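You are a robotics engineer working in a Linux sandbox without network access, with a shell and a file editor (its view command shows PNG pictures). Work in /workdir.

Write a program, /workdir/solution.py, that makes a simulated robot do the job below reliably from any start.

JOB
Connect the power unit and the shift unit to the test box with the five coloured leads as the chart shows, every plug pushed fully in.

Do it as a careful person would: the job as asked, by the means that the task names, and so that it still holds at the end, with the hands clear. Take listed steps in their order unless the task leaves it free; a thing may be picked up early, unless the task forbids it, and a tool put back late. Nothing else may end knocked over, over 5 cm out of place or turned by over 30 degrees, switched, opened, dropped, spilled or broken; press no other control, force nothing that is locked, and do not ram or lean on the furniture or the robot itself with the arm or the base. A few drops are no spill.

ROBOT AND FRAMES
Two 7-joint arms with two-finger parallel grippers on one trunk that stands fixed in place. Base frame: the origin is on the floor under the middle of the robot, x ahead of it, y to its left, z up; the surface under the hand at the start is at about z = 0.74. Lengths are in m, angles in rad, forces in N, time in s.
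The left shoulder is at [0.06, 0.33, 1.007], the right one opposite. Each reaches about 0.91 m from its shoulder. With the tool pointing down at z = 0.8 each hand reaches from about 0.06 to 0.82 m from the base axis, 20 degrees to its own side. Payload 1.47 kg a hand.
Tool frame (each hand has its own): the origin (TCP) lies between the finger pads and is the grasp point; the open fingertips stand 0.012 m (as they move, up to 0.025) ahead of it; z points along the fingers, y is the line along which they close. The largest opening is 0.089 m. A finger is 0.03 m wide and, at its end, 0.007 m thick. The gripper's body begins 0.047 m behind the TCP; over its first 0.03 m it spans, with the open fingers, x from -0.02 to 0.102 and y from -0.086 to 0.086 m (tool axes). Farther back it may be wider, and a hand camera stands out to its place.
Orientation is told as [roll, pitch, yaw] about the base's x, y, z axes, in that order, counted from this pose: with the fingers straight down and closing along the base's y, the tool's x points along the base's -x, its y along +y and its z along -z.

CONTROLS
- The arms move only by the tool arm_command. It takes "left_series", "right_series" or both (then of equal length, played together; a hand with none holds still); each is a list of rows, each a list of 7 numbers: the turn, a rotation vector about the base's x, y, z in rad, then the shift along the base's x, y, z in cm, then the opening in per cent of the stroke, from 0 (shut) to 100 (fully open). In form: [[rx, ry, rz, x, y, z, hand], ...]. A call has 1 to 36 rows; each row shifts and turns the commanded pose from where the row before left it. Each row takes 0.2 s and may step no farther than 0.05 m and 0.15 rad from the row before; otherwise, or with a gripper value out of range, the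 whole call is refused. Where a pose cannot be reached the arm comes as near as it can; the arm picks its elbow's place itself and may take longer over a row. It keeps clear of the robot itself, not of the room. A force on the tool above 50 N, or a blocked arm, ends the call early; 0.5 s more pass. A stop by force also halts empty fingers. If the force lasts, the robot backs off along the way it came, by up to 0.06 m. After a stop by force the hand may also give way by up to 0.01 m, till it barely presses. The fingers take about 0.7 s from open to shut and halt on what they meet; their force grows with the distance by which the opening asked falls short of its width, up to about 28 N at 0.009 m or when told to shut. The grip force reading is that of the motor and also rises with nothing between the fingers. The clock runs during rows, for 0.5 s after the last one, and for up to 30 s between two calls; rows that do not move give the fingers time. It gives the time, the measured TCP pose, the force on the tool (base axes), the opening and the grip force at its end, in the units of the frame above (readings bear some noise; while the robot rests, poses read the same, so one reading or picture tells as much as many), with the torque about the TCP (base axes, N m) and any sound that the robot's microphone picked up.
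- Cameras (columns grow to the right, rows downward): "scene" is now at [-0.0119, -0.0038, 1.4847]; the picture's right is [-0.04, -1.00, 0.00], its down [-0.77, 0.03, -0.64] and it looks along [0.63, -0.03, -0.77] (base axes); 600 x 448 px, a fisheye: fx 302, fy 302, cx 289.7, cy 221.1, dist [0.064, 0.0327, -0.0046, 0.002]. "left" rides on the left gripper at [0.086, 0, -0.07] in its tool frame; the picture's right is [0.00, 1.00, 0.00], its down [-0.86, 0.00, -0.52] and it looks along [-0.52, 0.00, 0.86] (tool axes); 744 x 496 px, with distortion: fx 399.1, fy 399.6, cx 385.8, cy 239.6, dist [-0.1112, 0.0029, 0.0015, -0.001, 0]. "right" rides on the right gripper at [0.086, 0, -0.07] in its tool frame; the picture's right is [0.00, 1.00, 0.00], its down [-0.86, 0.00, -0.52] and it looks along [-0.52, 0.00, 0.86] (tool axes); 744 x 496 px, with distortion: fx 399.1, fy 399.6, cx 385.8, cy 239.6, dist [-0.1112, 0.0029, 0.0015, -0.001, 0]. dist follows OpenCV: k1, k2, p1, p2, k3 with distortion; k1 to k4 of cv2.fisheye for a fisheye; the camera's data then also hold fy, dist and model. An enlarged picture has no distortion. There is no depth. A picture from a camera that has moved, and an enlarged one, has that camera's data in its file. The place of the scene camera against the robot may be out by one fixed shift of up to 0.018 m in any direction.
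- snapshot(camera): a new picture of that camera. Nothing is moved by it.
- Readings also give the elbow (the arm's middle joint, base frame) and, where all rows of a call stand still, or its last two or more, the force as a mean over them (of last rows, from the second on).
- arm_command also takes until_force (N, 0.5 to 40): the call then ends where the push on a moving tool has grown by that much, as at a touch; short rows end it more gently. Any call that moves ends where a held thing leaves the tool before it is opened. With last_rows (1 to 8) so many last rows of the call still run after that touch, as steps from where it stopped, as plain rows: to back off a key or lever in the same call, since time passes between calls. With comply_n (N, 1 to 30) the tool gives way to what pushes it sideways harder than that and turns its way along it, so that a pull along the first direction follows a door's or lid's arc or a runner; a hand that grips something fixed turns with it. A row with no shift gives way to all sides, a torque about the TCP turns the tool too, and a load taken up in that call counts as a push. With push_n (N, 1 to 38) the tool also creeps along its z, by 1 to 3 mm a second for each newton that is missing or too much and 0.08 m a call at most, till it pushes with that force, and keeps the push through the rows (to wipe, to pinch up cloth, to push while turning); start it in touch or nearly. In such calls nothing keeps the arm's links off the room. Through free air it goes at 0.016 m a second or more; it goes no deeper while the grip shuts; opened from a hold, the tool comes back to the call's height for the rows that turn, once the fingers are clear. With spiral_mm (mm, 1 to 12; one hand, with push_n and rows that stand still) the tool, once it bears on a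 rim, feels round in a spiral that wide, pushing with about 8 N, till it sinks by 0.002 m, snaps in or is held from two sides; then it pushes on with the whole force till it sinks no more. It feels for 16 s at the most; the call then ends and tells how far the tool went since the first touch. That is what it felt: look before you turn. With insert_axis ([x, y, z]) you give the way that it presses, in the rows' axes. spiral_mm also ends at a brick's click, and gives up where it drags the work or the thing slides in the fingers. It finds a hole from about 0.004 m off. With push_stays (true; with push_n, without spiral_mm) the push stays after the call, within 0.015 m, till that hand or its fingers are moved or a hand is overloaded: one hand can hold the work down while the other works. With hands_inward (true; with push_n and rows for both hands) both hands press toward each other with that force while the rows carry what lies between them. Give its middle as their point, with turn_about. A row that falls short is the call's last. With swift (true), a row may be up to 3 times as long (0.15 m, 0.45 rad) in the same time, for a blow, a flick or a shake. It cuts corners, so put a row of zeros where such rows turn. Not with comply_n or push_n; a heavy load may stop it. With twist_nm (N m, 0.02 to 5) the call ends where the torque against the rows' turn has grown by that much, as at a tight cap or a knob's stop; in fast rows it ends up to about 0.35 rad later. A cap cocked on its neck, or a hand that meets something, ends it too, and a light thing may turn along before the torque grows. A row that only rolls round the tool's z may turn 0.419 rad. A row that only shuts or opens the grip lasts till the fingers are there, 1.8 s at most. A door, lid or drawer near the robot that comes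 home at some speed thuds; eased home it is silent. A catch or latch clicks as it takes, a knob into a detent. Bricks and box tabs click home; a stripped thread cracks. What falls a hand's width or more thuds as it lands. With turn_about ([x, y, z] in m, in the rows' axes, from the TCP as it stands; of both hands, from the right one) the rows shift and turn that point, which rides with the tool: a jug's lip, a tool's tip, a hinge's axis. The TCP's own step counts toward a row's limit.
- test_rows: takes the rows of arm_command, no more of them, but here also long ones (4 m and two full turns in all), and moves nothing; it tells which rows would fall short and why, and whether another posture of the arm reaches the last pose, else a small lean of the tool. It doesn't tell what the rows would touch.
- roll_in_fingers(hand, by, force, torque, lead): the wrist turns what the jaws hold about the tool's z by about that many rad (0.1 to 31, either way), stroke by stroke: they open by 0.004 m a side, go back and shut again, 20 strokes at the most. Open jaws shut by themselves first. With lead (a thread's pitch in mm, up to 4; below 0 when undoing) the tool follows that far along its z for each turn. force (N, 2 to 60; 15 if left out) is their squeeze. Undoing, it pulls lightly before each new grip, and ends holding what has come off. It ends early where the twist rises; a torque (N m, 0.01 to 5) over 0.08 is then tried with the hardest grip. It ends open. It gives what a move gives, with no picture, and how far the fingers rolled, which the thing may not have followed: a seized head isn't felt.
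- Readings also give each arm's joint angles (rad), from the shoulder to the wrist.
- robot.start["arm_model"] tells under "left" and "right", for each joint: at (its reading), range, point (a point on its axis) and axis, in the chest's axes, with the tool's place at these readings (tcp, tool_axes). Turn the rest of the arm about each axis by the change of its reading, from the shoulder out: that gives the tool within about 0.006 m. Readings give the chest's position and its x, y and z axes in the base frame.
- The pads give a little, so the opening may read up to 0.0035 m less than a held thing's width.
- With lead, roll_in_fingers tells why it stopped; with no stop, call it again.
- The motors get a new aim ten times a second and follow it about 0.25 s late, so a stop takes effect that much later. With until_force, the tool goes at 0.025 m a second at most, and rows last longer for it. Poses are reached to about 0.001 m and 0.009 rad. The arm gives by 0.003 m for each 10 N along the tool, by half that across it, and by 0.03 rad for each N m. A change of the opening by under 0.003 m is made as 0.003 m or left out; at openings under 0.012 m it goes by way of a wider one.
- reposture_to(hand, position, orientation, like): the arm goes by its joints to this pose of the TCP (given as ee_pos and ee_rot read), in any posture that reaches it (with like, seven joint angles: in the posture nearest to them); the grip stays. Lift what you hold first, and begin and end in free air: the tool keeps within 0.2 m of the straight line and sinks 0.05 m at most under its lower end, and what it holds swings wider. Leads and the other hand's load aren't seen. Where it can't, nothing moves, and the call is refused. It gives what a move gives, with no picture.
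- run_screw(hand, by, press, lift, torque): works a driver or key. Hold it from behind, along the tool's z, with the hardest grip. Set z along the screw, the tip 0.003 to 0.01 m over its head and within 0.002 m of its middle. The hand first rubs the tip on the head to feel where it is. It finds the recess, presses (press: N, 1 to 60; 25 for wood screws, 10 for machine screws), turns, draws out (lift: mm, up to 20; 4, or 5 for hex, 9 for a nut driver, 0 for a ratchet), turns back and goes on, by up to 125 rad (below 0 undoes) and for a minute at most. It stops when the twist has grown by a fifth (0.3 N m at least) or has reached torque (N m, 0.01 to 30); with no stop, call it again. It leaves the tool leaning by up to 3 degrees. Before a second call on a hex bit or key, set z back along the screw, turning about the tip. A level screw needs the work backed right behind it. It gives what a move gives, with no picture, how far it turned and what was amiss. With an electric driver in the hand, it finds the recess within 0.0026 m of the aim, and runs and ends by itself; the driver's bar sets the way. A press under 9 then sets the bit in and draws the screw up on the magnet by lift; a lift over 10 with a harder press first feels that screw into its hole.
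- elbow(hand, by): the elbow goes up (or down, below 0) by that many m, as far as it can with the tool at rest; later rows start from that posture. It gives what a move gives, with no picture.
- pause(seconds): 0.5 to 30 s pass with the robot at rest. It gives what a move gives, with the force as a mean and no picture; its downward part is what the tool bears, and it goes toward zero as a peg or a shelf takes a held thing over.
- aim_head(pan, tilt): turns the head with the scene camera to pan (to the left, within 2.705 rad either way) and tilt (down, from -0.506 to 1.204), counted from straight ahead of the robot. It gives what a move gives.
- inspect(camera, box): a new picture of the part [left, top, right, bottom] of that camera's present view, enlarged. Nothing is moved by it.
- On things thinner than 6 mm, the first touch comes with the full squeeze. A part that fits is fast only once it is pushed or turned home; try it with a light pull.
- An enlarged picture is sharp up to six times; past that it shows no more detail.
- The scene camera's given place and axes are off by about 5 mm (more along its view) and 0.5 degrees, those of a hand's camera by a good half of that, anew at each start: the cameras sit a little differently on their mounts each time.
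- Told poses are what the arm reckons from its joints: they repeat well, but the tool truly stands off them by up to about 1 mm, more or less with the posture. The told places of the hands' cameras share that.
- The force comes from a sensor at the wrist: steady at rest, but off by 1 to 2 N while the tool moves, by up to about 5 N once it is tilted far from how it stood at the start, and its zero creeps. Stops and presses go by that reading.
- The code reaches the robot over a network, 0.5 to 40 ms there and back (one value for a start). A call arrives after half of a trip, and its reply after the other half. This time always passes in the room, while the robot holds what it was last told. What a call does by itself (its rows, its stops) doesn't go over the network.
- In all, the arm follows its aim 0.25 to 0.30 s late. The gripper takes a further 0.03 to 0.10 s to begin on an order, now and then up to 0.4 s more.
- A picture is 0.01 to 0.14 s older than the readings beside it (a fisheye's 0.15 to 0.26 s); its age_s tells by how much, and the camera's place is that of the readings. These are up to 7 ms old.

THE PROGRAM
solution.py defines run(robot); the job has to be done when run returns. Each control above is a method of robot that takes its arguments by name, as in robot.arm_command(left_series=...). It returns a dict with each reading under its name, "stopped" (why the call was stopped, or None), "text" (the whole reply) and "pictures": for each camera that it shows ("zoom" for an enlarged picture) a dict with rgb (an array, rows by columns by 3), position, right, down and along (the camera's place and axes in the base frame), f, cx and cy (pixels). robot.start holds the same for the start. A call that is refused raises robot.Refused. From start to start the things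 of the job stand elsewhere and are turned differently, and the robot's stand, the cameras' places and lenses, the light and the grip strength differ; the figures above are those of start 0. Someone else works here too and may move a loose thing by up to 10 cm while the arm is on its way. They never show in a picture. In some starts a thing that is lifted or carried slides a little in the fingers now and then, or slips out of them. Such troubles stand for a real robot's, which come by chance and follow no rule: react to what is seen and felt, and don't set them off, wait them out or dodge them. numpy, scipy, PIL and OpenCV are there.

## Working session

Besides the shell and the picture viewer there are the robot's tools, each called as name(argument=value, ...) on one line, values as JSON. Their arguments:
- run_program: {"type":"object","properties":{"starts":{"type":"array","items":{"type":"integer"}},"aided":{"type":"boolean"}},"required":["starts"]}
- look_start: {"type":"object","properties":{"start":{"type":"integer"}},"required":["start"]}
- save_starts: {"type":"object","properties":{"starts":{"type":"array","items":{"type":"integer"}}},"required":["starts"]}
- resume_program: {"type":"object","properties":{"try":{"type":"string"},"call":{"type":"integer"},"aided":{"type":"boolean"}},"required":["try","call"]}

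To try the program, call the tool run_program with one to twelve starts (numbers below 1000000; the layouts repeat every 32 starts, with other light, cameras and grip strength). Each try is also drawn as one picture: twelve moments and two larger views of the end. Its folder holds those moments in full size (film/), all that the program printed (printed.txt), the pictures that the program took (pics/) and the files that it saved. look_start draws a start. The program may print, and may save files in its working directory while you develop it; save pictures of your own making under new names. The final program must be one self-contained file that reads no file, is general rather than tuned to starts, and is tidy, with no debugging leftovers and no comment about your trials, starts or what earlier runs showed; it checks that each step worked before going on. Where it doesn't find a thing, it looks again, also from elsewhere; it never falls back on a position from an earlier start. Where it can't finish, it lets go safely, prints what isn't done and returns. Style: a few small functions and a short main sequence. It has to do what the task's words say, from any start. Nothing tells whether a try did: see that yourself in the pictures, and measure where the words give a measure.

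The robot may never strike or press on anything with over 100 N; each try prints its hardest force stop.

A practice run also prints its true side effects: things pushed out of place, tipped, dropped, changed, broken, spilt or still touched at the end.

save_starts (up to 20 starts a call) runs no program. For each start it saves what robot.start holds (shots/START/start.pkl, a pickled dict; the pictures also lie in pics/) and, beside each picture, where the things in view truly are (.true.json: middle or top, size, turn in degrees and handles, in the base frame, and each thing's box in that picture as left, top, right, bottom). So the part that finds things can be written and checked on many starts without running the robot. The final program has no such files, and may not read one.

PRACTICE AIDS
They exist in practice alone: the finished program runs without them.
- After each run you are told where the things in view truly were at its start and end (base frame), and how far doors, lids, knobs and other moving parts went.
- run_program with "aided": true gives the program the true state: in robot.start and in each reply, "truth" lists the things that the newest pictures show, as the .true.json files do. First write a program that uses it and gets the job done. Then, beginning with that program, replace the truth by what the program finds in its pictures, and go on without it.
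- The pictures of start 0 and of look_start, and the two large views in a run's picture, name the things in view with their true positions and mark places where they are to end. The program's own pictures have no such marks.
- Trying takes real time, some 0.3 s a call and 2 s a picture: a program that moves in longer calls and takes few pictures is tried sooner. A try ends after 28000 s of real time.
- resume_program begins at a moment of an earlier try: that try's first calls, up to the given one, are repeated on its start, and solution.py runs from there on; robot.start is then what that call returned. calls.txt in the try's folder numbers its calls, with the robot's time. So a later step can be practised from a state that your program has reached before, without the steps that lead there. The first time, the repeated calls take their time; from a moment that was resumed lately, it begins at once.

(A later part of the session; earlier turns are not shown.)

run_program(starts=[82,146,178,210,142,174,70,72,111,68], aided=true)

```text
start 82: the program ran to its end; ended at 619 s after 336 calls; force stops 0; side effects: none; picture: runs/037_start82/film.png
truly, at the start (base frame, m): red lead middle [0.315, 0.358, 0.743]; red plug middle [0.432, 0.393, 0.747], turned -86.0 degrees; red plug middle [0.436, 0.337, 0.747], turned -86.0 degrees; yellow lead middle [0.303, 0.163, 0.744]; yellow plug middle [0.417, 0.234, 0.747], turned -69.0 degrees; yellow plug middle [0.41, 0.174, 0.747], turned -61.0 degrees; blue lead middle [0.345, 0.1, 0.745]; blue plug middle [0.474, 0.077, 0.747], turned -89.0 degrees; blue plug middle [0.455, 0.131, 0.747], turned -93.0 degrees; white lead middle [0.348, 0.027, 0.745]; white plug middle [0.43, -0.065, 0.747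], turned -127.0 degrees; white plug middle [0.462, -0.021, 0.747], turned -124.0 degrees; black lead middle [0.343, -0.161, 0.743]; black plug middle [0.455, -0.212, 0.747], turned -101.0 degrees; black plug middle [0.466, -0.157, 0.747], turned -101.0 degrees
truly, at the end (base frame, m): red lead middle [0.409, 0.254, 0.762]; red plug middle [0.513, 0.363, 0.782], turned -89.0 degrees; red plug middle [0.513, 0.145, 0.782], turned -90.0 degrees; yellow lead middle [0.398, 0.247, 0.763]; yellow plug middle [0.513, 0.307, 0.782], turned -90.0 degrees; yellow plug middle [0.513, 0.19, 0.782], turned -90.0 degrees; blue lead middle [0.416, -0.015, 0.76]; blue plug middle [0.513, -0.095, 0.782], turned -90.0 degrees; blue plug middle [0.513, 0.1, 0.782], turned -90.0 degrees; white lead middle [0.417, -0.064, 0.765]; white plug middle [0.513, -0.194, 0.782], turned -90.0 degrees; white plug middle [0.513, 0.055, 0.782], turned -89.0 degrees; black lead middle [0.4, -0.068, 0.761]; black plug middle [0.513, -0.145, 0.782], turned -90.0 degrees; black plug middle [0.513, 0.01, 0.782], turned -89.0 degrees
! filled 10 setbacks 1 proud 0

start 146: the program ran to its end; ended at 712 s after 388 calls; force stops 0; side effects: none; picture: runs/037_start146/film.png
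truly, at the start (base frame, m): red lead middle [0.315, 0.358, 0.743]; red plug middle [0.433, 0.393, 0.747], turned -87.0 degrees; red plug middle [0.436, 0.337, 0.747], turned -87.0 degrees; yellow lead middle [0.303, 0.163, 0.744]; yellow plug middle [0.418, 0.233, 0.747], turned -69.0 degrees; yellow plug middle [0.41, 0.173, 0.747], turned -61.0 degrees; blue lead middle [0.345, 0.1, 0.745]; blue plug middle [0.474, 0.077, 0.747], turned -89.0 degrees; blue plug middle [0.455, 0.131, 0.747], turned -93.0 degrees; white lead middle [0.348, 0.026, 0.745]; white plug middle [0.43, -0.065, 0.747], turned -127.0 degrees; white plug middle [0.462, -0.021, 0.747], turned -124.0 degrees; black lead middle [0.343, -0.161, 0.743]; black plug middle [0.455, -0.212, 0.747], turned -101.0 degrees; black plug middle [0.466, -0.157, 0.747], turned -101.0 degrees
truly, at the end (base frame, m): red lead middle [0.409, 0.255, 0.762]; red plug middle [0.513, 0.363, 0.782], turned -89.0 degrees; red plug middle [0.513, 0.145, 0.782], turned -91.0 degrees; yellow lead middle [0.414, 0.257, 0.766]; yellow plug middle [0.513, 0.19, 0.782], turned -90.0 degrees; yellow plug middle [0.513, 0.307, 0.782], turned -90.0 degrees; blue lead middle [0.414, -0.02, 0.762]; blue plug middle [0.513, -0.095, 0.782], turned -89.0 degrees; blue plug middle [0.513, 0.1, 0.783], turned -90.0 degrees; white lead middle [0.416, -0.064, 0.765]; white plug middle [0.513, -0.194, 0.782], turned -91.0 degrees; white plug middle [0.513, 0.054, 0.782], turned -88.0 degrees; black lead middle [0.4, -0.068, 0.762]; black plug middle [0.513, -0.145, 0.782], turned -91.0 degrees; black plug middle [0.513, 0.01, 0.782], turned -89.0 degrees
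! filled 10 setbacks 4 proud 0

start 178: the program ran to its end; ended at 2177 s after 1223 calls; force stops 0; side effects: none; picture: runs/037_start178/film.png
truly, at the start (base frame, m): red lead middle [0.315, 0.358, 0.743]; red plug middle [0.433, 0.393, 0.747], turned -87.0 degrees; red plug middle [0.436, 0.337, 0.747], turned -87.0 degrees; yellow lead middle [0.303, 0.163, 0.744]; yellow plug middle [0.418, 0.233, 0.747], turned -69.0 degrees; yellow plug middle [0.41, 0.173, 0.747], turned -61.0 degrees; blue lead middle [0.345, 0.1, 0.745]; blue plug middle [0.474, 0.077, 0.747], turned -89.0 degrees; blue plug middle [0.455, 0.131, 0.747], turned -93.0 degrees; white lead middle [0.348, 0.026, 0.745]; white plug middle [0.43, -0.065, 0.747], turned -127.0 degrees; white plug middle [0.462, -0.021, 0.747], turned -124.0 degrees; black lead middle [0.343, -0.161, 0.743]; black plug middle [0.455, -0.212, 0.747], turned -101.0 degrees; black plug middle [0.466, -0.157, 0.747], turned -101.0 degrees
truly, at the end (base frame, m): red lead middle [0.383, 0.281, 0.787]; red plug middle [0.513, 0.363, 0.781], turned -90.0 degrees; red plug middle [0.415, 0.147, 0.747], turned -97.0 degrees; yellow lead middle [0.397, 0.25, 0.766]; yellow plug middle [0.513, 0.307, 0.782], turned -90.0 degrees; yellow plug middle [0.513, 0.19, 0.782], turned -90.0 degrees; blue lead middle [0.397, -0.022, 0.754]; blue plug middle [0.513, -0.095, 0.782], turned -89.0 degrees; blue plug middle [0.463, 0.111, 0.751], turned -78.0 degrees; white lead middle [0.416, -0.065, 0.765]; white plug middle [0.513, -0.194, 0.782], turned -91.0 degrees; white plug middle [0.513, 0.055, 0.782], turned -89.0 degrees; black lead middle [0.4, -0.068, 0.762]; black plug middle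 [0.513, -0.145, 0.782], turned -90.0 degrees; black plug middle [0.513, 0.01, 0.782], turned -90.0 degrees
! filled 8 setbacks 1 proud 1

start 210: the program ran to its end; ended at 772 s after 432 calls; force stops 0; side effects: none; picture: runs/037_start210/film.png
truly, at the start (base frame, m): red lead middle [0.315, 0.358, 0.743]; red plug middle [0.433, 0.393, 0.747], turned -87.0 degrees; red plug middle [0.436, 0.337, 0.747], turned -87.0 degrees; yellow lead middle [0.303, 0.163, 0.744]; yellow plug middle [0.418, 0.233, 0.747], turned -69.0 degrees; yellow plug middle [0.41, 0.173, 0.747], turned -61.0 degrees; blue lead middle [0.345, 0.1, 0.745]; blue plug middle [0.474, 0.077, 0.747], turned -89.0 degrees; blue plug middle [0.455, 0.131, 0.747], turned -93.0 degrees; white lead middle [0.348, 0.026, 0.745]; white plug middle [0.43, -0.065, 0.747], turned -127.0 degrees; white plug middle [0.462, -0.021, 0.747], turned -124.0 degrees; black lead middle [0.343, -0.161, 0.743]; black plug middle [0.455, -0.212, 0.747], turned -101.0 degrees; black plug middle [0.466, -0.157, 0.747], turned -101.0 degrees
truly, at the end (base frame, m): red lead middle [0.41, 0.257, 0.761]; red plug middle [0.513, 0.363, 0.782], turned -89.0 degrees; red plug middle [0.513, 0.145, 0.782], turned -91.0 degrees; yellow lead middle [0.426, 0.224, 0.765]; yellow plug middle [0.513, 0.19, 0.782], turned -90.0 degrees; yellow plug middle [0.513, 0.307, 0.782], turned -89.0 degrees; blue lead middle [0.412, -0.016, 0.762]; blue plug middle [0.513, -0.095, 0.782], turned -89.0 degrees; blue plug middle [0.513, 0.1, 0.782], turned -90.0 degrees; white lead middle [0.416, -0.062, 0.766]; white plug middle [0.513, -0.194, 0.782], turned -92.0 degrees; white plug middle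 [0.513, 0.054, 0.782], turned -88.0 degrees; black lead middle [0.4, -0.068, 0.762]; black plug middle [0.513, -0.145, 0.782], turned -91.0 degrees; black plug middle [0.513, 0.01, 0.782], turned -89.0 degrees
! filled 10 setbacks 6 proud 0

start 142: the program ran to its end; ended at 759 s after 425 calls; force stops 0; side effects: none; picture: runs/037_start142/film.png
truly, at the start (base frame, m): red lead middle [0.353, 0.184, 0.743]; red plug middle [0.468, 0.228, 0.747], turned -82.0 degrees; red plug middle [0.476, 0.173, 0.747], turned -82.0 degrees; yellow lead middle [0.377, 0.061, 0.743]; yellow plug middle [0.486, 0.115, 0.747], turned -74.0 degrees; yellow plug middle [0.501, 0.062, 0.747], turned -81.0 degrees; blue lead middle [0.383, -0.059, 0.743]; blue plug middle [0.507, -0.07, 0.747], turned -81.0 degrees; blue plug middle [0.496, -0.015, 0.747], turned -85.0 degrees; white lead middle [0.408, -0.2, 0.744]; white plug middle [0.538, -0.193, 0.747], turned -78.0 degrees; white plug middle [0.508, -0.142, 0.747], turned -79.0 degrees; black lead middle [0.395, -0.239, 0.744]; black plug middle [0.499, -0.31, 0.747], turned -110.0 degrees; black plug middle [0.515, -0.25, 0.747], turned -111.0 degrees
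truly, at the end (base frame, m): red lead middle [0.457, 0.104, 0.768]; red plug middle [0.563, 0.213, 0.782], turned -89.0 degrees; red plug middle [0.563, -0.005, 0.782], turned -91.0 degrees; yellow lead middle [0.448, 0.1, 0.763]; yellow plug middle [0.563, 0.157, 0.782], turned -90.0 degrees; yellow plug middle [0.563, 0.04, 0.782], turned -90.0 degrees; blue lead middle [0.455, -0.152, 0.765]; blue plug middle [0.563, -0.245, 0.782], turned -90.0 degrees; blue plug middle [0.563, -0.05, 0.782], turned -90.0 degrees; white lead middle [0.465, -0.217, 0.77]; white plug middle [0.563, -0.344, 0.782], turned -91.0 degrees; white plug middle [0.563, -0.095, 0.782], turned -90.0 degrees; black lead middle [0.45, -0.219, 0.761]; black plug middle [0.563, -0.295, 0.782], turned -91.0 degrees; black plug middle [0.563, -0.14, 0.782], turned -88.0 degrees
! filled 10 setbacks 1 proud 0

start 174: the program ran to its end; ended at 1950 s after 1138 calls; force stops 2, the hardest at 50 N; side effects: none; picture: runs/037_start174/film.png
truly, at the start (base frame, m): red lead middle [0.353, 0.184, 0.743]; red plug middle [0.468, 0.229, 0.747], turned -82.0 degrees; red plug middle [0.476, 0.173, 0.747], turned -82.0 degrees; yellow lead middle [0.377, 0.061, 0.743]; yellow plug middle [0.486, 0.115, 0.747], turned -74.0 degrees; yellow plug middle [0.501, 0.062, 0.747], turned -81.0 degrees; blue lead middle [0.383, -0.059, 0.743]; blue plug middle [0.507, -0.07, 0.747], turned -81.0 degrees; blue plug middle [0.496, -0.014, 0.747], turned -85.0 degrees; white lead middle [0.408, -0.2, 0.744]; white plug middle [0.538, -0.193, 0.747], turned -78.0 degrees; white plug middle [0.508, -0.142, 0.747], turned -79.0 degrees; black lead middle [0.395, -0.239, 0.744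]; black plug middle [0.499, -0.31, 0.747], turned -110.0 degrees; black plug middle [0.515, -0.25, 0.747], turned -111.0 degrees
truly, at the end (base frame, m): red lead middle [0.457, 0.104, 0.768]; red plug middle [0.563, 0.213, 0.782], turned -89.0 degrees; red plug middle [0.563, -0.005, 0.782], turned -91.0 degrees; yellow lead middle [0.448, 0.1, 0.762]; yellow plug middle [0.563, 0.157, 0.782], turned -90.0 degrees; yellow plug middle [0.563, 0.04, 0.782], turned -90.0 degrees; blue lead middle [0.455, -0.15, 0.762]; blue plug middle [0.563, -0.245, 0.782], turned -91.0 degrees; blue plug middle [0.563, -0.05, 0.782], turned -89.0 degrees; white lead middle [0.444, -0.146, 0.759]; white plug middle [0.552, -0.162, 0.748], turned -57.0 degrees; white plug middle [0.563, -0.095, 0.782], turned -90.0 degrees; black lead middle [0.439, -0.237, 0.754]; black plug middle [0.563, -0.295, 0.782], turned -91.0 degrees; black plug middle [0.537, -0.149, 0.747], turned -54.0 degrees
! filled 8 setbacks 2 proud 0

start 70: the program ran to its end; ended at 60 s after 53 calls; force stops 0; side effects: none; picture: runs/037_start70/film.png
truly, at the start (base frame, m): red lead middle [0.378, 0.205, 0.743]; red plug middle [0.477, 0.279, 0.747], turned -66.0 degrees; red plug middle [0.499, 0.227, 0.747], turned -66.0 degrees; yellow lead middle [0.283, 0.059, 0.744]; yellow plug middle [0.405, 0.076, 0.747], turned -94.0 degrees; yellow plug middle [0.399, 0.021, 0.747], turned -96.0 degrees; blue lead middle [0.364, 0.088, 0.743]; blue plug middle [0.479, 0.044, 0.747], turned -98.0 degrees; blue plug middle [0.487, 0.099, 0.747], turned -98.0 degrees; white lead middle [0.309, -0.149, 0.743]; white plug middle [0.427, -0.182, 0.747], turned -92.0 degrees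; white plug middle [0.429, -0.126, 0.747], turned -92.0 degrees; black lead middle [0.26, -0.259, 0.743]; black plug middle [0.373, -0.308, 0.747], turned -100.0 degrees; black plug middle [0.383, -0.253, 0.747], turned -100.0 degrees
truly, at the end (base frame, m): red lead middle [0.378, 0.205, 0.743]; red plug middle [0.477, 0.279, 0.747], turned -66.0 degrees; red plug middle [0.499, 0.227, 0.747], turned -66.0 degrees; yellow lead middle [0.283, 0.059, 0.744]; yellow plug middle [0.405, 0.076, 0.747], turned -94.0 degrees; yellow plug middle [0.399, 0.021, 0.747], turned -96.0 degrees; blue lead middle [0.364, 0.088, 0.743]; blue plug middle [0.479, 0.044, 0.747], turned -98.0 degrees; blue plug middle [0.487, 0.099, 0.747], turned -98.0 degrees; white lead middle [0.309, -0.149, 0.743]; white plug middle [0.427, -0.182, 0.747], turned -92.0 degrees; white plug middle [0.429, -0.126, 0.747], turned -92.0 degrees; black lead middle [0.26, -0.259, 0.743]; black plug middle [0.373, -0.308, 0.747], turned -100.0 degrees; black plug middle [0.383, -0.253, 0.747], turned -100.0 degrees
! Stopped: the chart cannot be read

start 72: the program ran to its end; ended at 475 s after 275 calls; force stops 0; side effects: none; picture: runs/037_start72/film.png
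truly, at the start (base frame, m): red lead middle [0.313, 0.219, 0.743]; red plug middle [0.402, 0.303, 0.747], turned -60.0 degrees; red plug middle [0.43, 0.255, 0.747], turned -60.0 degrees; yellow lead middle [0.259, 0.082, 0.743]; yellow plug middle [0.363, 0.146, 0.747], turned -72.0 degrees; yellow plug middle [0.381, 0.093, 0.747], turned -72.0 degrees; blue lead middle [0.26, -0.028, 0.761]; blue plug middle [0.378, -0.008, 0.749], turned -65.0 degrees; blue plug middle [0.358, 0.043, 0.75], turned -143.0 degrees; white lead middle [0.303, -0.047, 0.743]; white plug middle [0.401, -0.122, 0.747], turned -112.0 degrees; white plug middle [0.424, -0.07, 0.747], turned -115.0 degrees; black lead middle [0.248, -0.231, 0.743]; black plug middle [0.365, -0.269, 0.747], turned -95.0 degrees; black plug middle [0.37, -0.213, 0.747], turned -95.0 degrees
truly, at the end (base frame, m): red lead middle [0.359, 0.154, 0.763]; red plug middle [0.463, 0.263, 0.782], turned -90.0 degrees; red plug middle [0.463, 0.045, 0.782], turned -91.0 degrees; yellow lead middle [0.348, 0.148, 0.762]; yellow plug middle [0.463, 0.207, 0.782], turned -90.0 degrees; yellow plug middle [0.463, 0.09, 0.782], turned -90.0 degrees; blue lead middle [0.367, -0.098, 0.78]; blue plug middle [0.463, -0.195, 0.782], turned 90.0 degrees; blue plug middle [0.463, 0.0, 0.782], turned 91.0 degrees; white lead middle [0.365, -0.172, 0.767]; white plug middle [0.463, -0.295, 0.782], turned -91.0 degrees; white plug middle [0.463, -0.045, 0.782], turned -89.0 degrees; black lead middle [0.351, -0.174, 0.761]; black plug middle [0.463, -0.245, 0.782], turned -90.0 degrees; black plug middle [0.463, -0.09, 0.782], turned -89.0 degrees
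! filled 10 setbacks 1 proud 0

start 111: the program ran to its end; ended at 498 s after 298 calls; force stops 0; side effects: none; picture: runs/037_start111/film.png
truly, at the start (base frame, m): red lead middle [0.246, 0.304, 0.743]; red plug middle [0.367, 0.282, 0.747], turned -113.0 degrees; red plug middle [0.345, 0.231, 0.747], turned -113.0 degrees; yellow lead middle [0.28, 0.11, 0.743]; yellow plug middle [0.398, 0.145, 0.747], turned -87.0 degrees; yellow plug middle [0.401, 0.089, 0.747], turned -87.0 degrees; blue lead middle [0.29, -0.064, 0.743]; blue plug middle [0.413, -0.051, 0.747], turned -71.0 degrees; blue plug middle [0.394, 0.002, 0.747], turned -71.0 degrees; white lead middle [0.277, -0.192, 0.744]; white plug middle [0.395, -0.155, 0.747], turned -59.0 degrees; white plug middle [0.366, -0.107, 0.747], turned -60.0 degrees; black lead middle [0.243, -0.233, 0.743]; black plug middle [0.359, -0.275, 0.747], turned -96.0 degrees; black plug middle [0.365, -0.216, 0.747], turned -96.0 degrees
truly, at the end (base frame, m): red lead middle [0.358, 0.154, 0.767]; red plug middle [0.463, 0.263, 0.782], turned -89.0 degrees; red plug middle [0.463, 0.046, 0.782], turned -90.0 degrees; yellow lead middle [0.348, 0.15, 0.761]; yellow plug middle [0.463, 0.207, 0.781], turned -90.0 degrees; yellow plug middle [0.463, 0.09, 0.782], turned -90.0 degrees; blue lead middle [0.368, -0.129, 0.768]; blue plug middle [0.463, -0.195, 0.782], turned -88.0 degrees; blue plug middle [0.463, 0.0, 0.782], turned -89.0 degrees; white lead middle [0.365, -0.164, 0.768]; white plug middle [0.463, -0.294, 0.782], turned -91.0 degrees; white plug middle [0.463, -0.045, 0.782], turned -89.0 degrees; black lead middle [0.352, -0.178, 0.763]; black plug middle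 [0.463, -0.245, 0.782], turned -91.0 degrees; black plug middle [0.463, -0.09, 0.782], turned -89.0 degrees
! filled 10 setbacks 2 proud 0

start 68: the program ran to its end; ended at 583 s after 346 calls; force stops 0; side effects: none; picture: runs/037_start68/film.png
truly, at the start (base frame, m): red lead middle [0.334, 0.382, 0.743]; red plug middle [0.456, 0.366, 0.747], turned -111.0 degrees; red plug middle [0.437, 0.313, 0.747], turned -111.0 degrees; yellow lead middle [0.3, 0.237, 0.743]; yellow plug middle [0.421, 0.216, 0.747], turned -113.0 degrees; yellow plug middle [0.399, 0.164, 0.747], turned -113.0 degrees; blue lead middle [0.273, 0.087, 0.743]; blue plug middle [0.368, 0.009, 0.747], turned -116.0 degrees; blue plug middle [0.393, 0.059, 0.747], turned -116.0 degrees; white lead middle [0.295, -0.064, 0.743]; white plug middle [0.412, -0.101, 0.747], turned -94.0 degrees; white plug middle [0.416, -0.045, 0.747], turned -94.0 degrees; black lead middle [0.335, -0.158, 0.743]; black plug middle [0.437, -0.228, 0.747], turned -111.0 degrees; black plug middle [0.457, -0.175, 0.747], turned -111.0 degrees
truly, at the end (base frame, m): red lead middle [0.359, 0.204, 0.763]; red plug middle [0.463, 0.313, 0.782], turned -90.0 degrees; red plug middle [0.463, 0.095, 0.782], turned -91.0 degrees; yellow lead middle [0.348, 0.198, 0.763]; yellow plug middle [0.463, 0.257, 0.782], turned -90.0 degrees; yellow plug middle [0.463, 0.14, 0.782], turned -90.0 degrees; blue lead middle [0.354, -0.048, 0.766]; blue plug middle [0.463, -0.145, 0.782], turned -91.0 degrees; blue plug middle [0.463, 0.05, 0.782], turned -90.0 degrees; white lead middle [0.365, -0.12, 0.769]; white plug middle [0.463, -0.245, 0.782], turned -90.0 degrees; white plug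 middle [0.463, 0.005, 0.782], turned -89.0 degrees; black lead middle [0.35, -0.118, 0.761]; black plug middle [0.463, -0.195, 0.782], turned -90.0 degrees; black plug middle [0.463, -0.04, 0.782], turned -90.0 degrees
! filled 10 setbacks 4 proud 0
```

```bash
cd /workdir && ls && wc -l src/*.py && ls -d */ | head -100
```

```text
__pycache__
brief.py
build.sh
cache.pkl
calls.py
core.py
dbg.py
dev_tail.py
dirs.pkl
ed.py
exp_tail.py
final_a.py
fs.py
lib0.py
main_keep.txt
ok.py
peeks.pkl
pics
prep.py
runs
shots
sol.py
solution.py
src
src_v3
start0
t1.py
t10.py
t11.py
t12.py
t13.py
t14.py
t15.py
t16.py
t17.py
t18.py
t19.py
t2.py
t3.py
t4.py
t5.py
t6.py
t7.py
t8.py
t9.py
tools.py
view
view.py
  216 src/10_base.py
  121 src/20_panel.py
   78 src/30_chart.py
  169 src/40_plugs.py
  351 src/50_plan.py
  247 src/60_hands.py
   61 src/90_main.py
 1243 total
__pycache__/
pics/
runs/
shots/
src/
src_v3/
start0/
view/
```

```bash
cd /workdir && cat src/10_base.py src/20_panel.py src/30_chart.py
```

```text
"""Connect the power unit and the shift unit to the test box as the chart shows."""
from collections import namedtuple
from contextlib import suppress
from functools import lru_cache

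import cv2
import numpy as np
from scipy.optimize import least_squares, linear_sum_assignment, minimize
from scipy.spatial.distance import cdist
from scipy.spatial.transform import Rotation

BENCH = 0.74
UP = np.array([0.0, 0.0, 1.0])
NOWHERE = np.zeros((0, 3))
SIDES = {"left": 1, "right": -1}
STROKE = 0.0888                               # opening of the fingers at 100 per cent
REACH = 0.025                                 # fingertips ahead of the TCP, nearly shut
BODY = np.array([0.036, 0.018, 0.014])        # a plug's body: length, width, height
TIP = 0.030                                   # from the middle of the body to the end of the nose
CABLE = 0.36                                  # length of a lead between its plugs
SOCKET_HEIGHT = 0.042
CHART_LEAN = 0.3
FINGERS = 0.026                               # opening with which the fingers straddle a plug
SHUT = 0.001                                  # opening of shut fingers that hold nothing
CARRY = BENCH + 0.10                          # height of the TCP that clears the plugs in their sockets
HOVER = BENCH + 0.16
CROSSING = 0.24                               # how far a hand may go into the other's half
ELBOW_OUT = [0.75, -1.2, -0.8, 2.4, -0.75, 1.75, -2.85]   # joint angles of either arm at rest beside the trunk
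COLOURS = {"red": (0.9, 0.2, 0.2), "yellow": (1.0, 0.85, 0.15), "blue": (0.15, 0.4, 0.9),
           "white": (1.0, 1.0, 1.0), "black": (0.15, 0.15, 0.15)}


class Trouble(Exception):
    """The job cannot go on."""


# ---------------------------------------------------------------- geometry

def turn(yaw, pitch=0.0):
    """Axes with x along the heading."""
    return Rotation.from_euler("yz", [pitch, yaw]).as_matrix()


def tool_axes(yaw, pitch=0.0):
    return turn(yaw, pitch) * [-1, 1, -1]


def wrapped(angle):
    return (angle + np.pi) % (2 * np.pi) - np.pi


def lattice(*ranges):
    """All combinations of the given x, y and z values, as an array of points."""
    return np.stack(np.meshgrid(*map(np.atleast_1d, ranges), indexing="ij"), -1)


def patch(back, front, right, left, step):
    """A level grid of points."""
    return lattice(np.arange(back, front, step), np.arange(right, left, step), 0)[:, :, 0]


def ramp(values, middle, half):
    """A soft step from 0 to 1."""
    return np.clip((values - middle) / (2 * half) + 0.5, 0, 1)


def span(half, step):
    return np.arange(-round(half / step), round(half / step) + 1) * step


class Frame:
    """A place with a heading: x ahead, y to the left, z up."""

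    def __init__(self, place, yaw):
        self.place, self.yaw = np.array(place, float), float(yaw)

    def world(self, local):
        return self.place + np.asarray(local, float) @ turn(self.yaw).T

    def local(self, points):
        return (points - self.place) @ turn(self.yaw)

    def shifted(self, *local):
        return Frame(self.world(local), self.yaw)


class View:
    """An enlarged (undistorted) picture with its camera."""

    def __init__(self, picture):
        self.rgb = picture["rgb"].astype(np.float32)
        self.told = np.array(picture["position"]), np.column_stack(
            [picture["right"], picture["down"], picture["along"]])
        self.f, self.middle = picture["f"], np.array([picture["cx"], picture["cy"]])
        self.correct(np.zeros(6))

    def correct(self, mount):
        """Apply the error of the camera's mount: a shift and a turn in its own axes."""
        place, axes = self.told
        self.place = place + axes @ mount[:3]
        self.axes = axes @ Rotation.from_rotvec(mount[3:]).as_matrix()
        return self

    def pixels(self, points):
        local = (points - self.place) @ self.axes
        return self.middle + self.f * local[..., :2] / np.maximum(local[..., 2:], 1e-6)

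    def on_level(self, pixels, z):
        rays = np.insert((pixels - self.middle) / self.f, 2, 1.0, axis=-1) @ self.axes.T
        return self.place + rays * (z - self.place[2]) / rays[..., 2:]

    def sample(self, image, points, outside=0.0):
        at = self.pixels(points).astype(np.float32)
        flat = at.reshape(len(at), -1, 2)
        values = cv2.remap(image, flat, None, cv2.INTER_LINEAR, borderValue=(outside,) * 4)
        return values.reshape(at.shape[:-1] + image.shape[2:])


# ---------------------------------------------------------------- the robot

class Hand:
    """One arm with its gripper and its camera."""

    def __init__(self, robot, side):
        self.robot, self.side, self.sign = robot, side, SIDES[side]
        self.opening, self.mount, self.heard = STROKE, np.zeros(6), []
        self.read(robot.start)
        self.lens = lens = robot.start["pictures"][side]
        self.eye = (lens["position"] - self.place) @ self.axes
        self.eye_axes = self.axes.T @ np.column_stack([lens["right"], lens["down"], lens["along"]])

    def read(self, reply):
        self.place = np.array(reply[self.side + "_ee_pos"])
        self.axes = Rotation.from_euler("xyz", reply[self.side + "_ee_rot"]).as_matrix() * [-1, 1, -1]
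        self.width, self.force = reply[self.side + "_grip_width"], np.array(reply[self.side + "_force"])
        self.elbow, self.stopped = reply[self.side + "_elbow"], reply["stopped"]
        self.heard += [line for line in reply["text"].splitlines() if line.startswith("heard")]

    def row(self, rotation=(0, 0, 0), shift=(0, 0, 0)):
        return [*map(float, rotation), *(100 * float(v) for v in shift), 100 * self.opening / STROKE]

    def rows(self, poses, step=0.045):
        rows, (place, axes) = [], (self.place, self.axes)
        for new_place, new_axes in poses:
            shift, rotation = new_place - place, Rotation.from_matrix(new_axes @ axes.T).as_rotvec()
            count = int(max(np.linalg.norm(shift) / step, np.linalg.norm(rotation) / 0.14)) + 1
            rows += [self.row(rotation / count, shift / count)] * count
            place, axes = new_place, new_axes
        return rows

    def play(self, rows, **options):
        """Run the rows; false if they were stopped."""
        for first in range(0, len(rows), 36):
            self.read(self.robot.arm_command(**{self.side + "_series": rows[first:first + 36]}, **options))
            if self.stopped:
                return False
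        return True

    def go(self, *poses, step=0.045, **options):
        """Go through the poses and settle; false if the last one is not reached."""
        done = self.play(self.rows(poses, step) + [self.row()], **options)
        place, axes = poses[-1]
        astray = Rotation.from_matrix(axes @ self.axes.T).magnitude()
        return done and np.linalg.norm(place - self.place) < 0.004 and astray < 0.04

    def reaches(self, *poses):
        rows = self.rows(poses, step=0.5)
        series = {self.side + "_series": rows}
        return len(rows) <= 36 and "every row is in reach" in self.robot.test_rows(**series)["text"]

    def shift(self, by, **options):
        return self.go((self.place + by, self.axes), **options)

    def grip(self, opening):
        self.opening = opening
        self.play([self.row()] * 2)

    def aimed(self, target, distance, yaw, pitch, slant=0.0):
        """The pose from which the camera sees the target, slant away from its middle."""
        axes = tool_axes(yaw, pitch)
        sight = self.eye_axes @ [0, np.sin(slant), np.cos(slant)]
        return target - axes @ (self.eye + distance * sight), axes

    def look(self, points):
        """A picture that holds the points, as large as may be."""
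        local = ((points.reshape(-1, 3) - self.place) @ self.axes - self.eye) @ self.eye_axes
        flat = np.clip(local[:, :2] / np.maximum(local[:, 2:], 1e-3), -1.3, 1.3)
        flat *= 1 + self.lens["dist"][0] * np.minimum((flat ** 2).sum(1, keepdims=True), 2)
        pixels = flat * self.lens["f"] + [self.lens["cx"], self.lens["cy"]]
        size = np.array(self.lens["rgb"].shape[1::-1])
        low, high = np.clip(pixels.min(0), 0, size - 60), np.clip(pixels.max(0), 60, size)
        reply = self.robot.inspect(camera=self.side, box=[int(v) for v in (*low, *high)])
        return View(reply["pictures"]["zoom"]).correct(self.mount)

    def step_aside(self):
        """Go to rest beside the trunk, with the elbow out."""
        self.opening = STROKE if self.place[2] > BENCH + 0.15 else self.opening
        rest = np.array([0.30, 0.48 * self.sign, BENCH + 0.27])
        above = np.array([*self.place[:2], max(self.place[2], BENCH + 0.2)])
        self.go((above, self.axes), (rest, tool_axes(0)))
        if self.elbow[1] * self.sign < 0.4:
            with suppress(self.robot.Refused):
                self.read(self.robot.reposture_to(
                    hand=self.side, position=rest.tolist(), orientation=[0, 0, 0], like=ELBOW_OUT))


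def head_view(robot, target, half_angle):
    """Turn the head to the target and enlarge what lies round it."""
    lens = robot.start["pictures"]["scene"]
    way = target - lens["position"]
    robot.aim_head(pan=float(np.arctan2(way[1], way[0])), tilt=float(np.arctan2(-way[2], np.hypot(*way[:2]))))
    robot.pause(seconds=0.5)
    half = lens["f"] * half_angle
    box = [lens["cx"] - half, lens["cy"] - half, lens["cx"] + half, lens["cy"] + half]
    return View(robot.inspect(camera="scene", box=[int(v) for v in box])["pictures"]["zoom"])


# ---------------------------------------------------------------- colours

def tints(view, mat_points):
    """Redness, blueness and brightness (logarithmic) against the mat of the bench."""
    logs = np.log(cv2.GaussianBlur(view.rgb, (0, 0), 0.8) + 4)
    seen = view.sample(logs, mat_points, np.nan).reshape(-1, 3)
    seen = seen[np.isfinite(seen).all(1)]
    green = seen[abs(seen @ [-1, 2, -1] - 0.39) < 0.15]
    red, green, blue = cv2.split(logs - np.median(green if len(green) else seen, axis=0))
    return cv2.merge([red - green, blue - green, green])


def blobs(mask):
    """The connected parts of a mask, the largest first."""
    count, labels, stats, _ = cv2.connectedComponentsWithStats(mask.astype(np.uint8), connectivity=4)
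    return (labels == k for k in 1 + np.argsort(-stats[1:, cv2.CC_STAT_AREA]))


# ---------------------------------------------------------------- the boxes and their sockets

def find_test_box(robot):
    """The frame at the foot of the teal box's front, roughly."""
    for y in (0.0, 0.3, -0.3):
        view = head_view(robot, np.array([0.55, y, BENCH]), 0.5)
        points = lattice(np.arange(0.3, 0.9, 0.002), y + span(0.4, 0.002), BENCH)[:, :, 0]
        red, blue, _ = cv2.split(view.sample(tints(view, points), points))
        teal = next(blobs((red < -0.15) & (blue > 0.07) & (blue < 0.35)), None)
        if teal is None or teal.sum() < 4000 or teal[:, [0, -1]].any():
            continue
        columns = np.flatnonzero(teal.any(0))[10:-10]
        back = points[len(teal) - 1 - teal[::-1].argmax(0)[columns], columns]
        frame = Frame([0, 0, BENCH], -np.arctan(np.polyfit(back[:, 1], back[:, 0], 1)[0]))
        local = frame.local(points[teal])
        front = np.percentile(local[:, 0], 0.3)
        foot = local[local[:, 0] < front + 0.015, 1]
        return frame.shifted(front, (foot.min() + foot.max()) / 2, 0)
    raise Trouble("the test box is not to be seen")


def face_points(frame, half_width, half_height, step, lean=0.0):
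    """A grid on an upright or leaning front, laid out as one sees it."""
    grid = lattice(0, -span(half_width, step), -span(half_height, step))[0].swapaxes(0, 1)
    return frame.world(grid @ turn(0, lean).T)


def find_rims(view, face, half_width, depths=(0.0,)):
    """Pixels of the bright socket rims on the front of a box, from left to right."""
    step, grey, best = 0.00025, view.rgb.min(2), []
    y, z = np.abs(np.meshgrid(span(0.010, step), span(0.008, step)))
    edge = np.maximum(y - 0.0065, z - 0.0045)
    template = (np.exp(-(edge / 0.0006) ** 2) - 0.1 * (edge < 0)).astype(np.float32)
    for depth in depths:
        points = face_points(face.shifted(depth, 0, 0), half_width + 0.010, 0.022, step)
        match = cv2.matchTemplate(view.sample(grey, points), template, cv2.TM_CCOEFF_NORMED)
        points = points[len(y) // 2:, y.shape[1] // 2:]
        rims = []
        for row, column in np.argwhere((match > 0.55) & (match == cv2.dilate(match, np.ones((81, 81))))):
            near = np.s_[max(row - 2, 0):row + 3, max(column - 2, 0):column + 3]
            weights = np.maximum(match[near] - 0.8 * match[row, column], 0)
            middle = np.tensordot(weights, points[near][:len(weights), :weights.shape[1]], 2) / weights.sum()
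            rims.append((column, match[row, column], view.pixels(middle)))
        best = max(best, rims, key=lambda found: sum(rim[1] for rim in found))
    return np.array([rim[2] for rim in sorted(best, key=lambda rim: rim[0])])


def row_frame(places):
    """The frame in the middle of a row of sockets, heading into the box."""
    return Frame(places.mean(0), -np.arctan(np.polyfit(places[:, 1], places[:, 0], 1)[0]))


def sight_sockets(hand, face, counts, half_width, angles):
    """Look at a box from several angles; gives (view, rim pixels) for each good look."""
    sightings = []
    for yaw, pitch, slant in angles:
        hand.go(hand.aimed(face.place, 0.19, face.yaw + yaw, pitch, slant))
        view = hand.look(face_points(face, half_width + 0.02, 0.035, 0.005))
        rims = find_rims(view, face, half_width, span(0.006 if sightings else 0.03, 0.006))
        if len(rims) in counts:
            counts = [len(rims)]
            sightings.append((view, rims))
            face = row_frame(view.on_level(rims, BENCH + SOCKET_HEIGHT))
    if len(sightings) < 2:
        raise Trouble("the sockets of a box are not to be seen")
    return sightings


def adjust(boxes):
    """Fit the sockets' places and the mount errors of both cameras to all sightings."""
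    guesses = [sightings[0][1].on_level(sightings[0][2], BENCH + SOCKET_HEIGHT) for sightings in boxes]
    cuts = np.cumsum([len(guess) for guess in guesses])[:-1]

    def misfit(values):
        mounts, places = values[:12].reshape(2, 6), values[12:].reshape(-1, 3)
        errors = [(mounts / np.repeat([0.004, 0.006], 3)).ravel(), (places[:, 2] - BENCH - SOCKET_HEIGHT) / 0.002]
        for sightings, sockets in zip(boxes, np.split(places, cuts)):
            for hand, view, rims in sightings:
                hand.mount = mounts[int(hand.sign < 0)].copy()
                errors.append((view.correct(hand.mount).pixels(sockets) - rims).ravel() / view.f / 0.002)
        return np.concatenate(errors)

    fit = least_squares(misfit, np.r_[np.zeros(12), np.concatenate(guesses).ravel()], x_scale=0.001, loss="soft_l1")
    misfit(fit.x)
    return np.split(fit.x[12:].reshape(-1, 3), cuts)


def survey_boxes(hands, foot):
    """Both hands look at the test box, and each at the unit on its side."""
    frontal, steep = (0, -0.55, 0), (0, 0, 0.14)
    face, test_box, units = foot.shifted(0, 0, SOCKET_HEIGHT), [], []
    for hand in hands:
        hand.go((face.world([-0.1, 0.1 * hand.sign, 0.15]), tool_axes(face.yaw)))
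        seen = sight_sockets(hand, face, [5], 0.125, [frontal, (0.55, -0.3, 0), (-0.55, -0.3, 0), steep])
        test_box += [(hand, *sighting) for sighting in seen]
        face = row_frame(seen[0][0].on_level(seen[0][1], BENCH + SOCKET_HEIGHT))
        seen = sight_sockets(hand, face.shifted(0, 0.24 * hand.sign, 0), [2, 3], 0.095, [frontal, steep])
        units.append([(hand, *sighting) for sighting in seen])
        hand.step_aside()
    boxes = [test_box, *units]
    return boxes, adjust(boxes)


# ---------------------------------------------------------------- the chart

def lettering(picture):
    """The dark print on the bright field in a picture, cut to size, with its aspect."""
    grey = picture.min(2)
    field = next(blobs(grey > 0.82 * np.percentile(grey, 75)))
    inside = cv2.fillConvexPoly(np.zeros(grey.shape, np.uint8), cv2.convexHull(cv2.findNonZero(np.uint8(field))), 1)
    inside = cv2.erode(inside, np.ones((5, 5)), borderValue=0) > 0
    ink = np.clip(1 - grey / np.median(grey[field]), 0, 1) * inside
    x, y, width, height = cv2.boundingRect(np.uint8(ink > 0.45 * ink.max()))
    ink = cv2.resize(ink[y:y + height, x:x + width], (48, 16), interpolation=cv2.INTER_AREA)
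    ink = cv2.GaussianBlur(ink, (0, 0), 1)
    return (ink - ink.mean()).ravel() / (ink.std() * np.sqrt(ink.size) + 1e-6), np.log(width / height)


def socket_label(view, socket):
    return lettering(view.sample(view.rgb, face_points(socket.shifted(0, 0, 0.0205), 0.0225, 0.008, 0.0003)))


def match_print(cells, labels):
    """For each cell of the chart the label with the same print, or None if in doubt."""
    alike = np.array([[ink @ other - 0.3 * abs(aspect - its) for other, its in labels] for ink, aspect in cells])
    rows, chosen = linear_sum_assignment(-alike)
    clear = (alike[rows, chosen] > 0.5) & (alike.argmax(1) == chosen)
    return chosen if clear.sum() >= len(cells) - 1 else None


def chart_picture(robot, panel, wide):
    """The chart under its blue title bar, as seen square on."""
    wall = panel.shifted(0.25, 0, 0.15)
    view, points = head_view(robot, wall.place, 0.55), face_points(wall, 0.45, 0.3, 0.002)
    red, green, blue = cv2.split(view.sample(view.rgb, points))
    title = np.uint8((blue > 1.5 * red + 10) & (blue > 1.25 * green))
    title = next(blobs(cv2.morphologyEx(title, cv2.MORPH_CLOSE, np.ones((1, 21)))), None)
    if title is None:
        return None
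    local = wall.local(points[title])
    width = np.ptp(local[:, 1])
    middle = wall.shifted(0, local[:, 1].min() + width / 2, local[:, 2].max() - 0.42 * width)
    view = head_view(robot, middle.place, wide * width / np.linalg.norm(middle.place - view.place))
    return view.sample(view.rgb, face_points(middle, 0.62 * width, 0.52 * width, width / 700, CHART_LEAN))


def chart_rows(picture):
    """For each row of the chart: the port's print, the bar's colour and the number's print."""
    grey = cv2.GaussianBlur(picture.min(2), (0, 0), 1)
    paper = (grey > 0.82 * cv2.dilate(grey, np.ones((9, 9)))) & (grey > 0.6 * np.percentile(grey, 90))
    _, _, stats, _ = cv2.connectedComponentsWithStats(np.uint8(paper), connectivity=4)
    cells = [box[:4] for box in stats[1:] if 80 < box[2] < 290 and 40 < box[3] < 100 and box[4] > 0.4 * box[2] * box[3]]
    ports, numbers = ([cell for cell in cells if (cell[2] > 170) == wide] for wide in (True, False))
    if not len(ports) == len(numbers) == len(COLOURS):
        return []
    rows = []
    for port, number in zip(*(sorted(column, key=lambda cell: cell[1]) for column in (ports, numbers))):
        port_cell, number_cell = (picture[y:y + height, x:x + width] for x, y, width, height in (port, number))
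        x, y = port[0] + port[2] + 25, port[1] + port[3] // 2
        bar = np.median(picture[y - 6:y + 7, x - 10:x + 11], (0, 1)) / np.median(port_cell, (0, 1))
        rows.append((lettering(port_cell), bar, lettering(number_cell)))
    return rows


def read_chart(robot, views, sockets):
    """The colour of the lead that belongs in each socket."""
    inputs, ports = sockets[0], sockets[1] + sockets[2]
    labels = [[socket_label(view, socket) for socket in box] for view, box in zip(views, sockets)]
    for wide in (0.62, 0.75, 0.55):
        picture = chart_picture(robot, row_frame(np.array([socket.place for socket in inputs])), wide)
        rows = chart_rows(picture) if picture is not None else []
        if not rows:
            continue
        names, bars, numbers = zip(*rows)
        names, numbers = match_print(names, labels[1] + labels[2]), match_print(numbers, labels[0])
        _, colours = linear_sum_assignment(np.linalg.norm(np.array(bars)[:, None] - list(COLOURS.values()), axis=2))
        if names is not None and numbers is not None:
            return {socket: list(COLOURS)[colour] for colour, name, number in zip(colours, names, numbers)
                    for socket in (ports[name], inputs[number])}
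    raise Trouble("the chart cannot be read")
```

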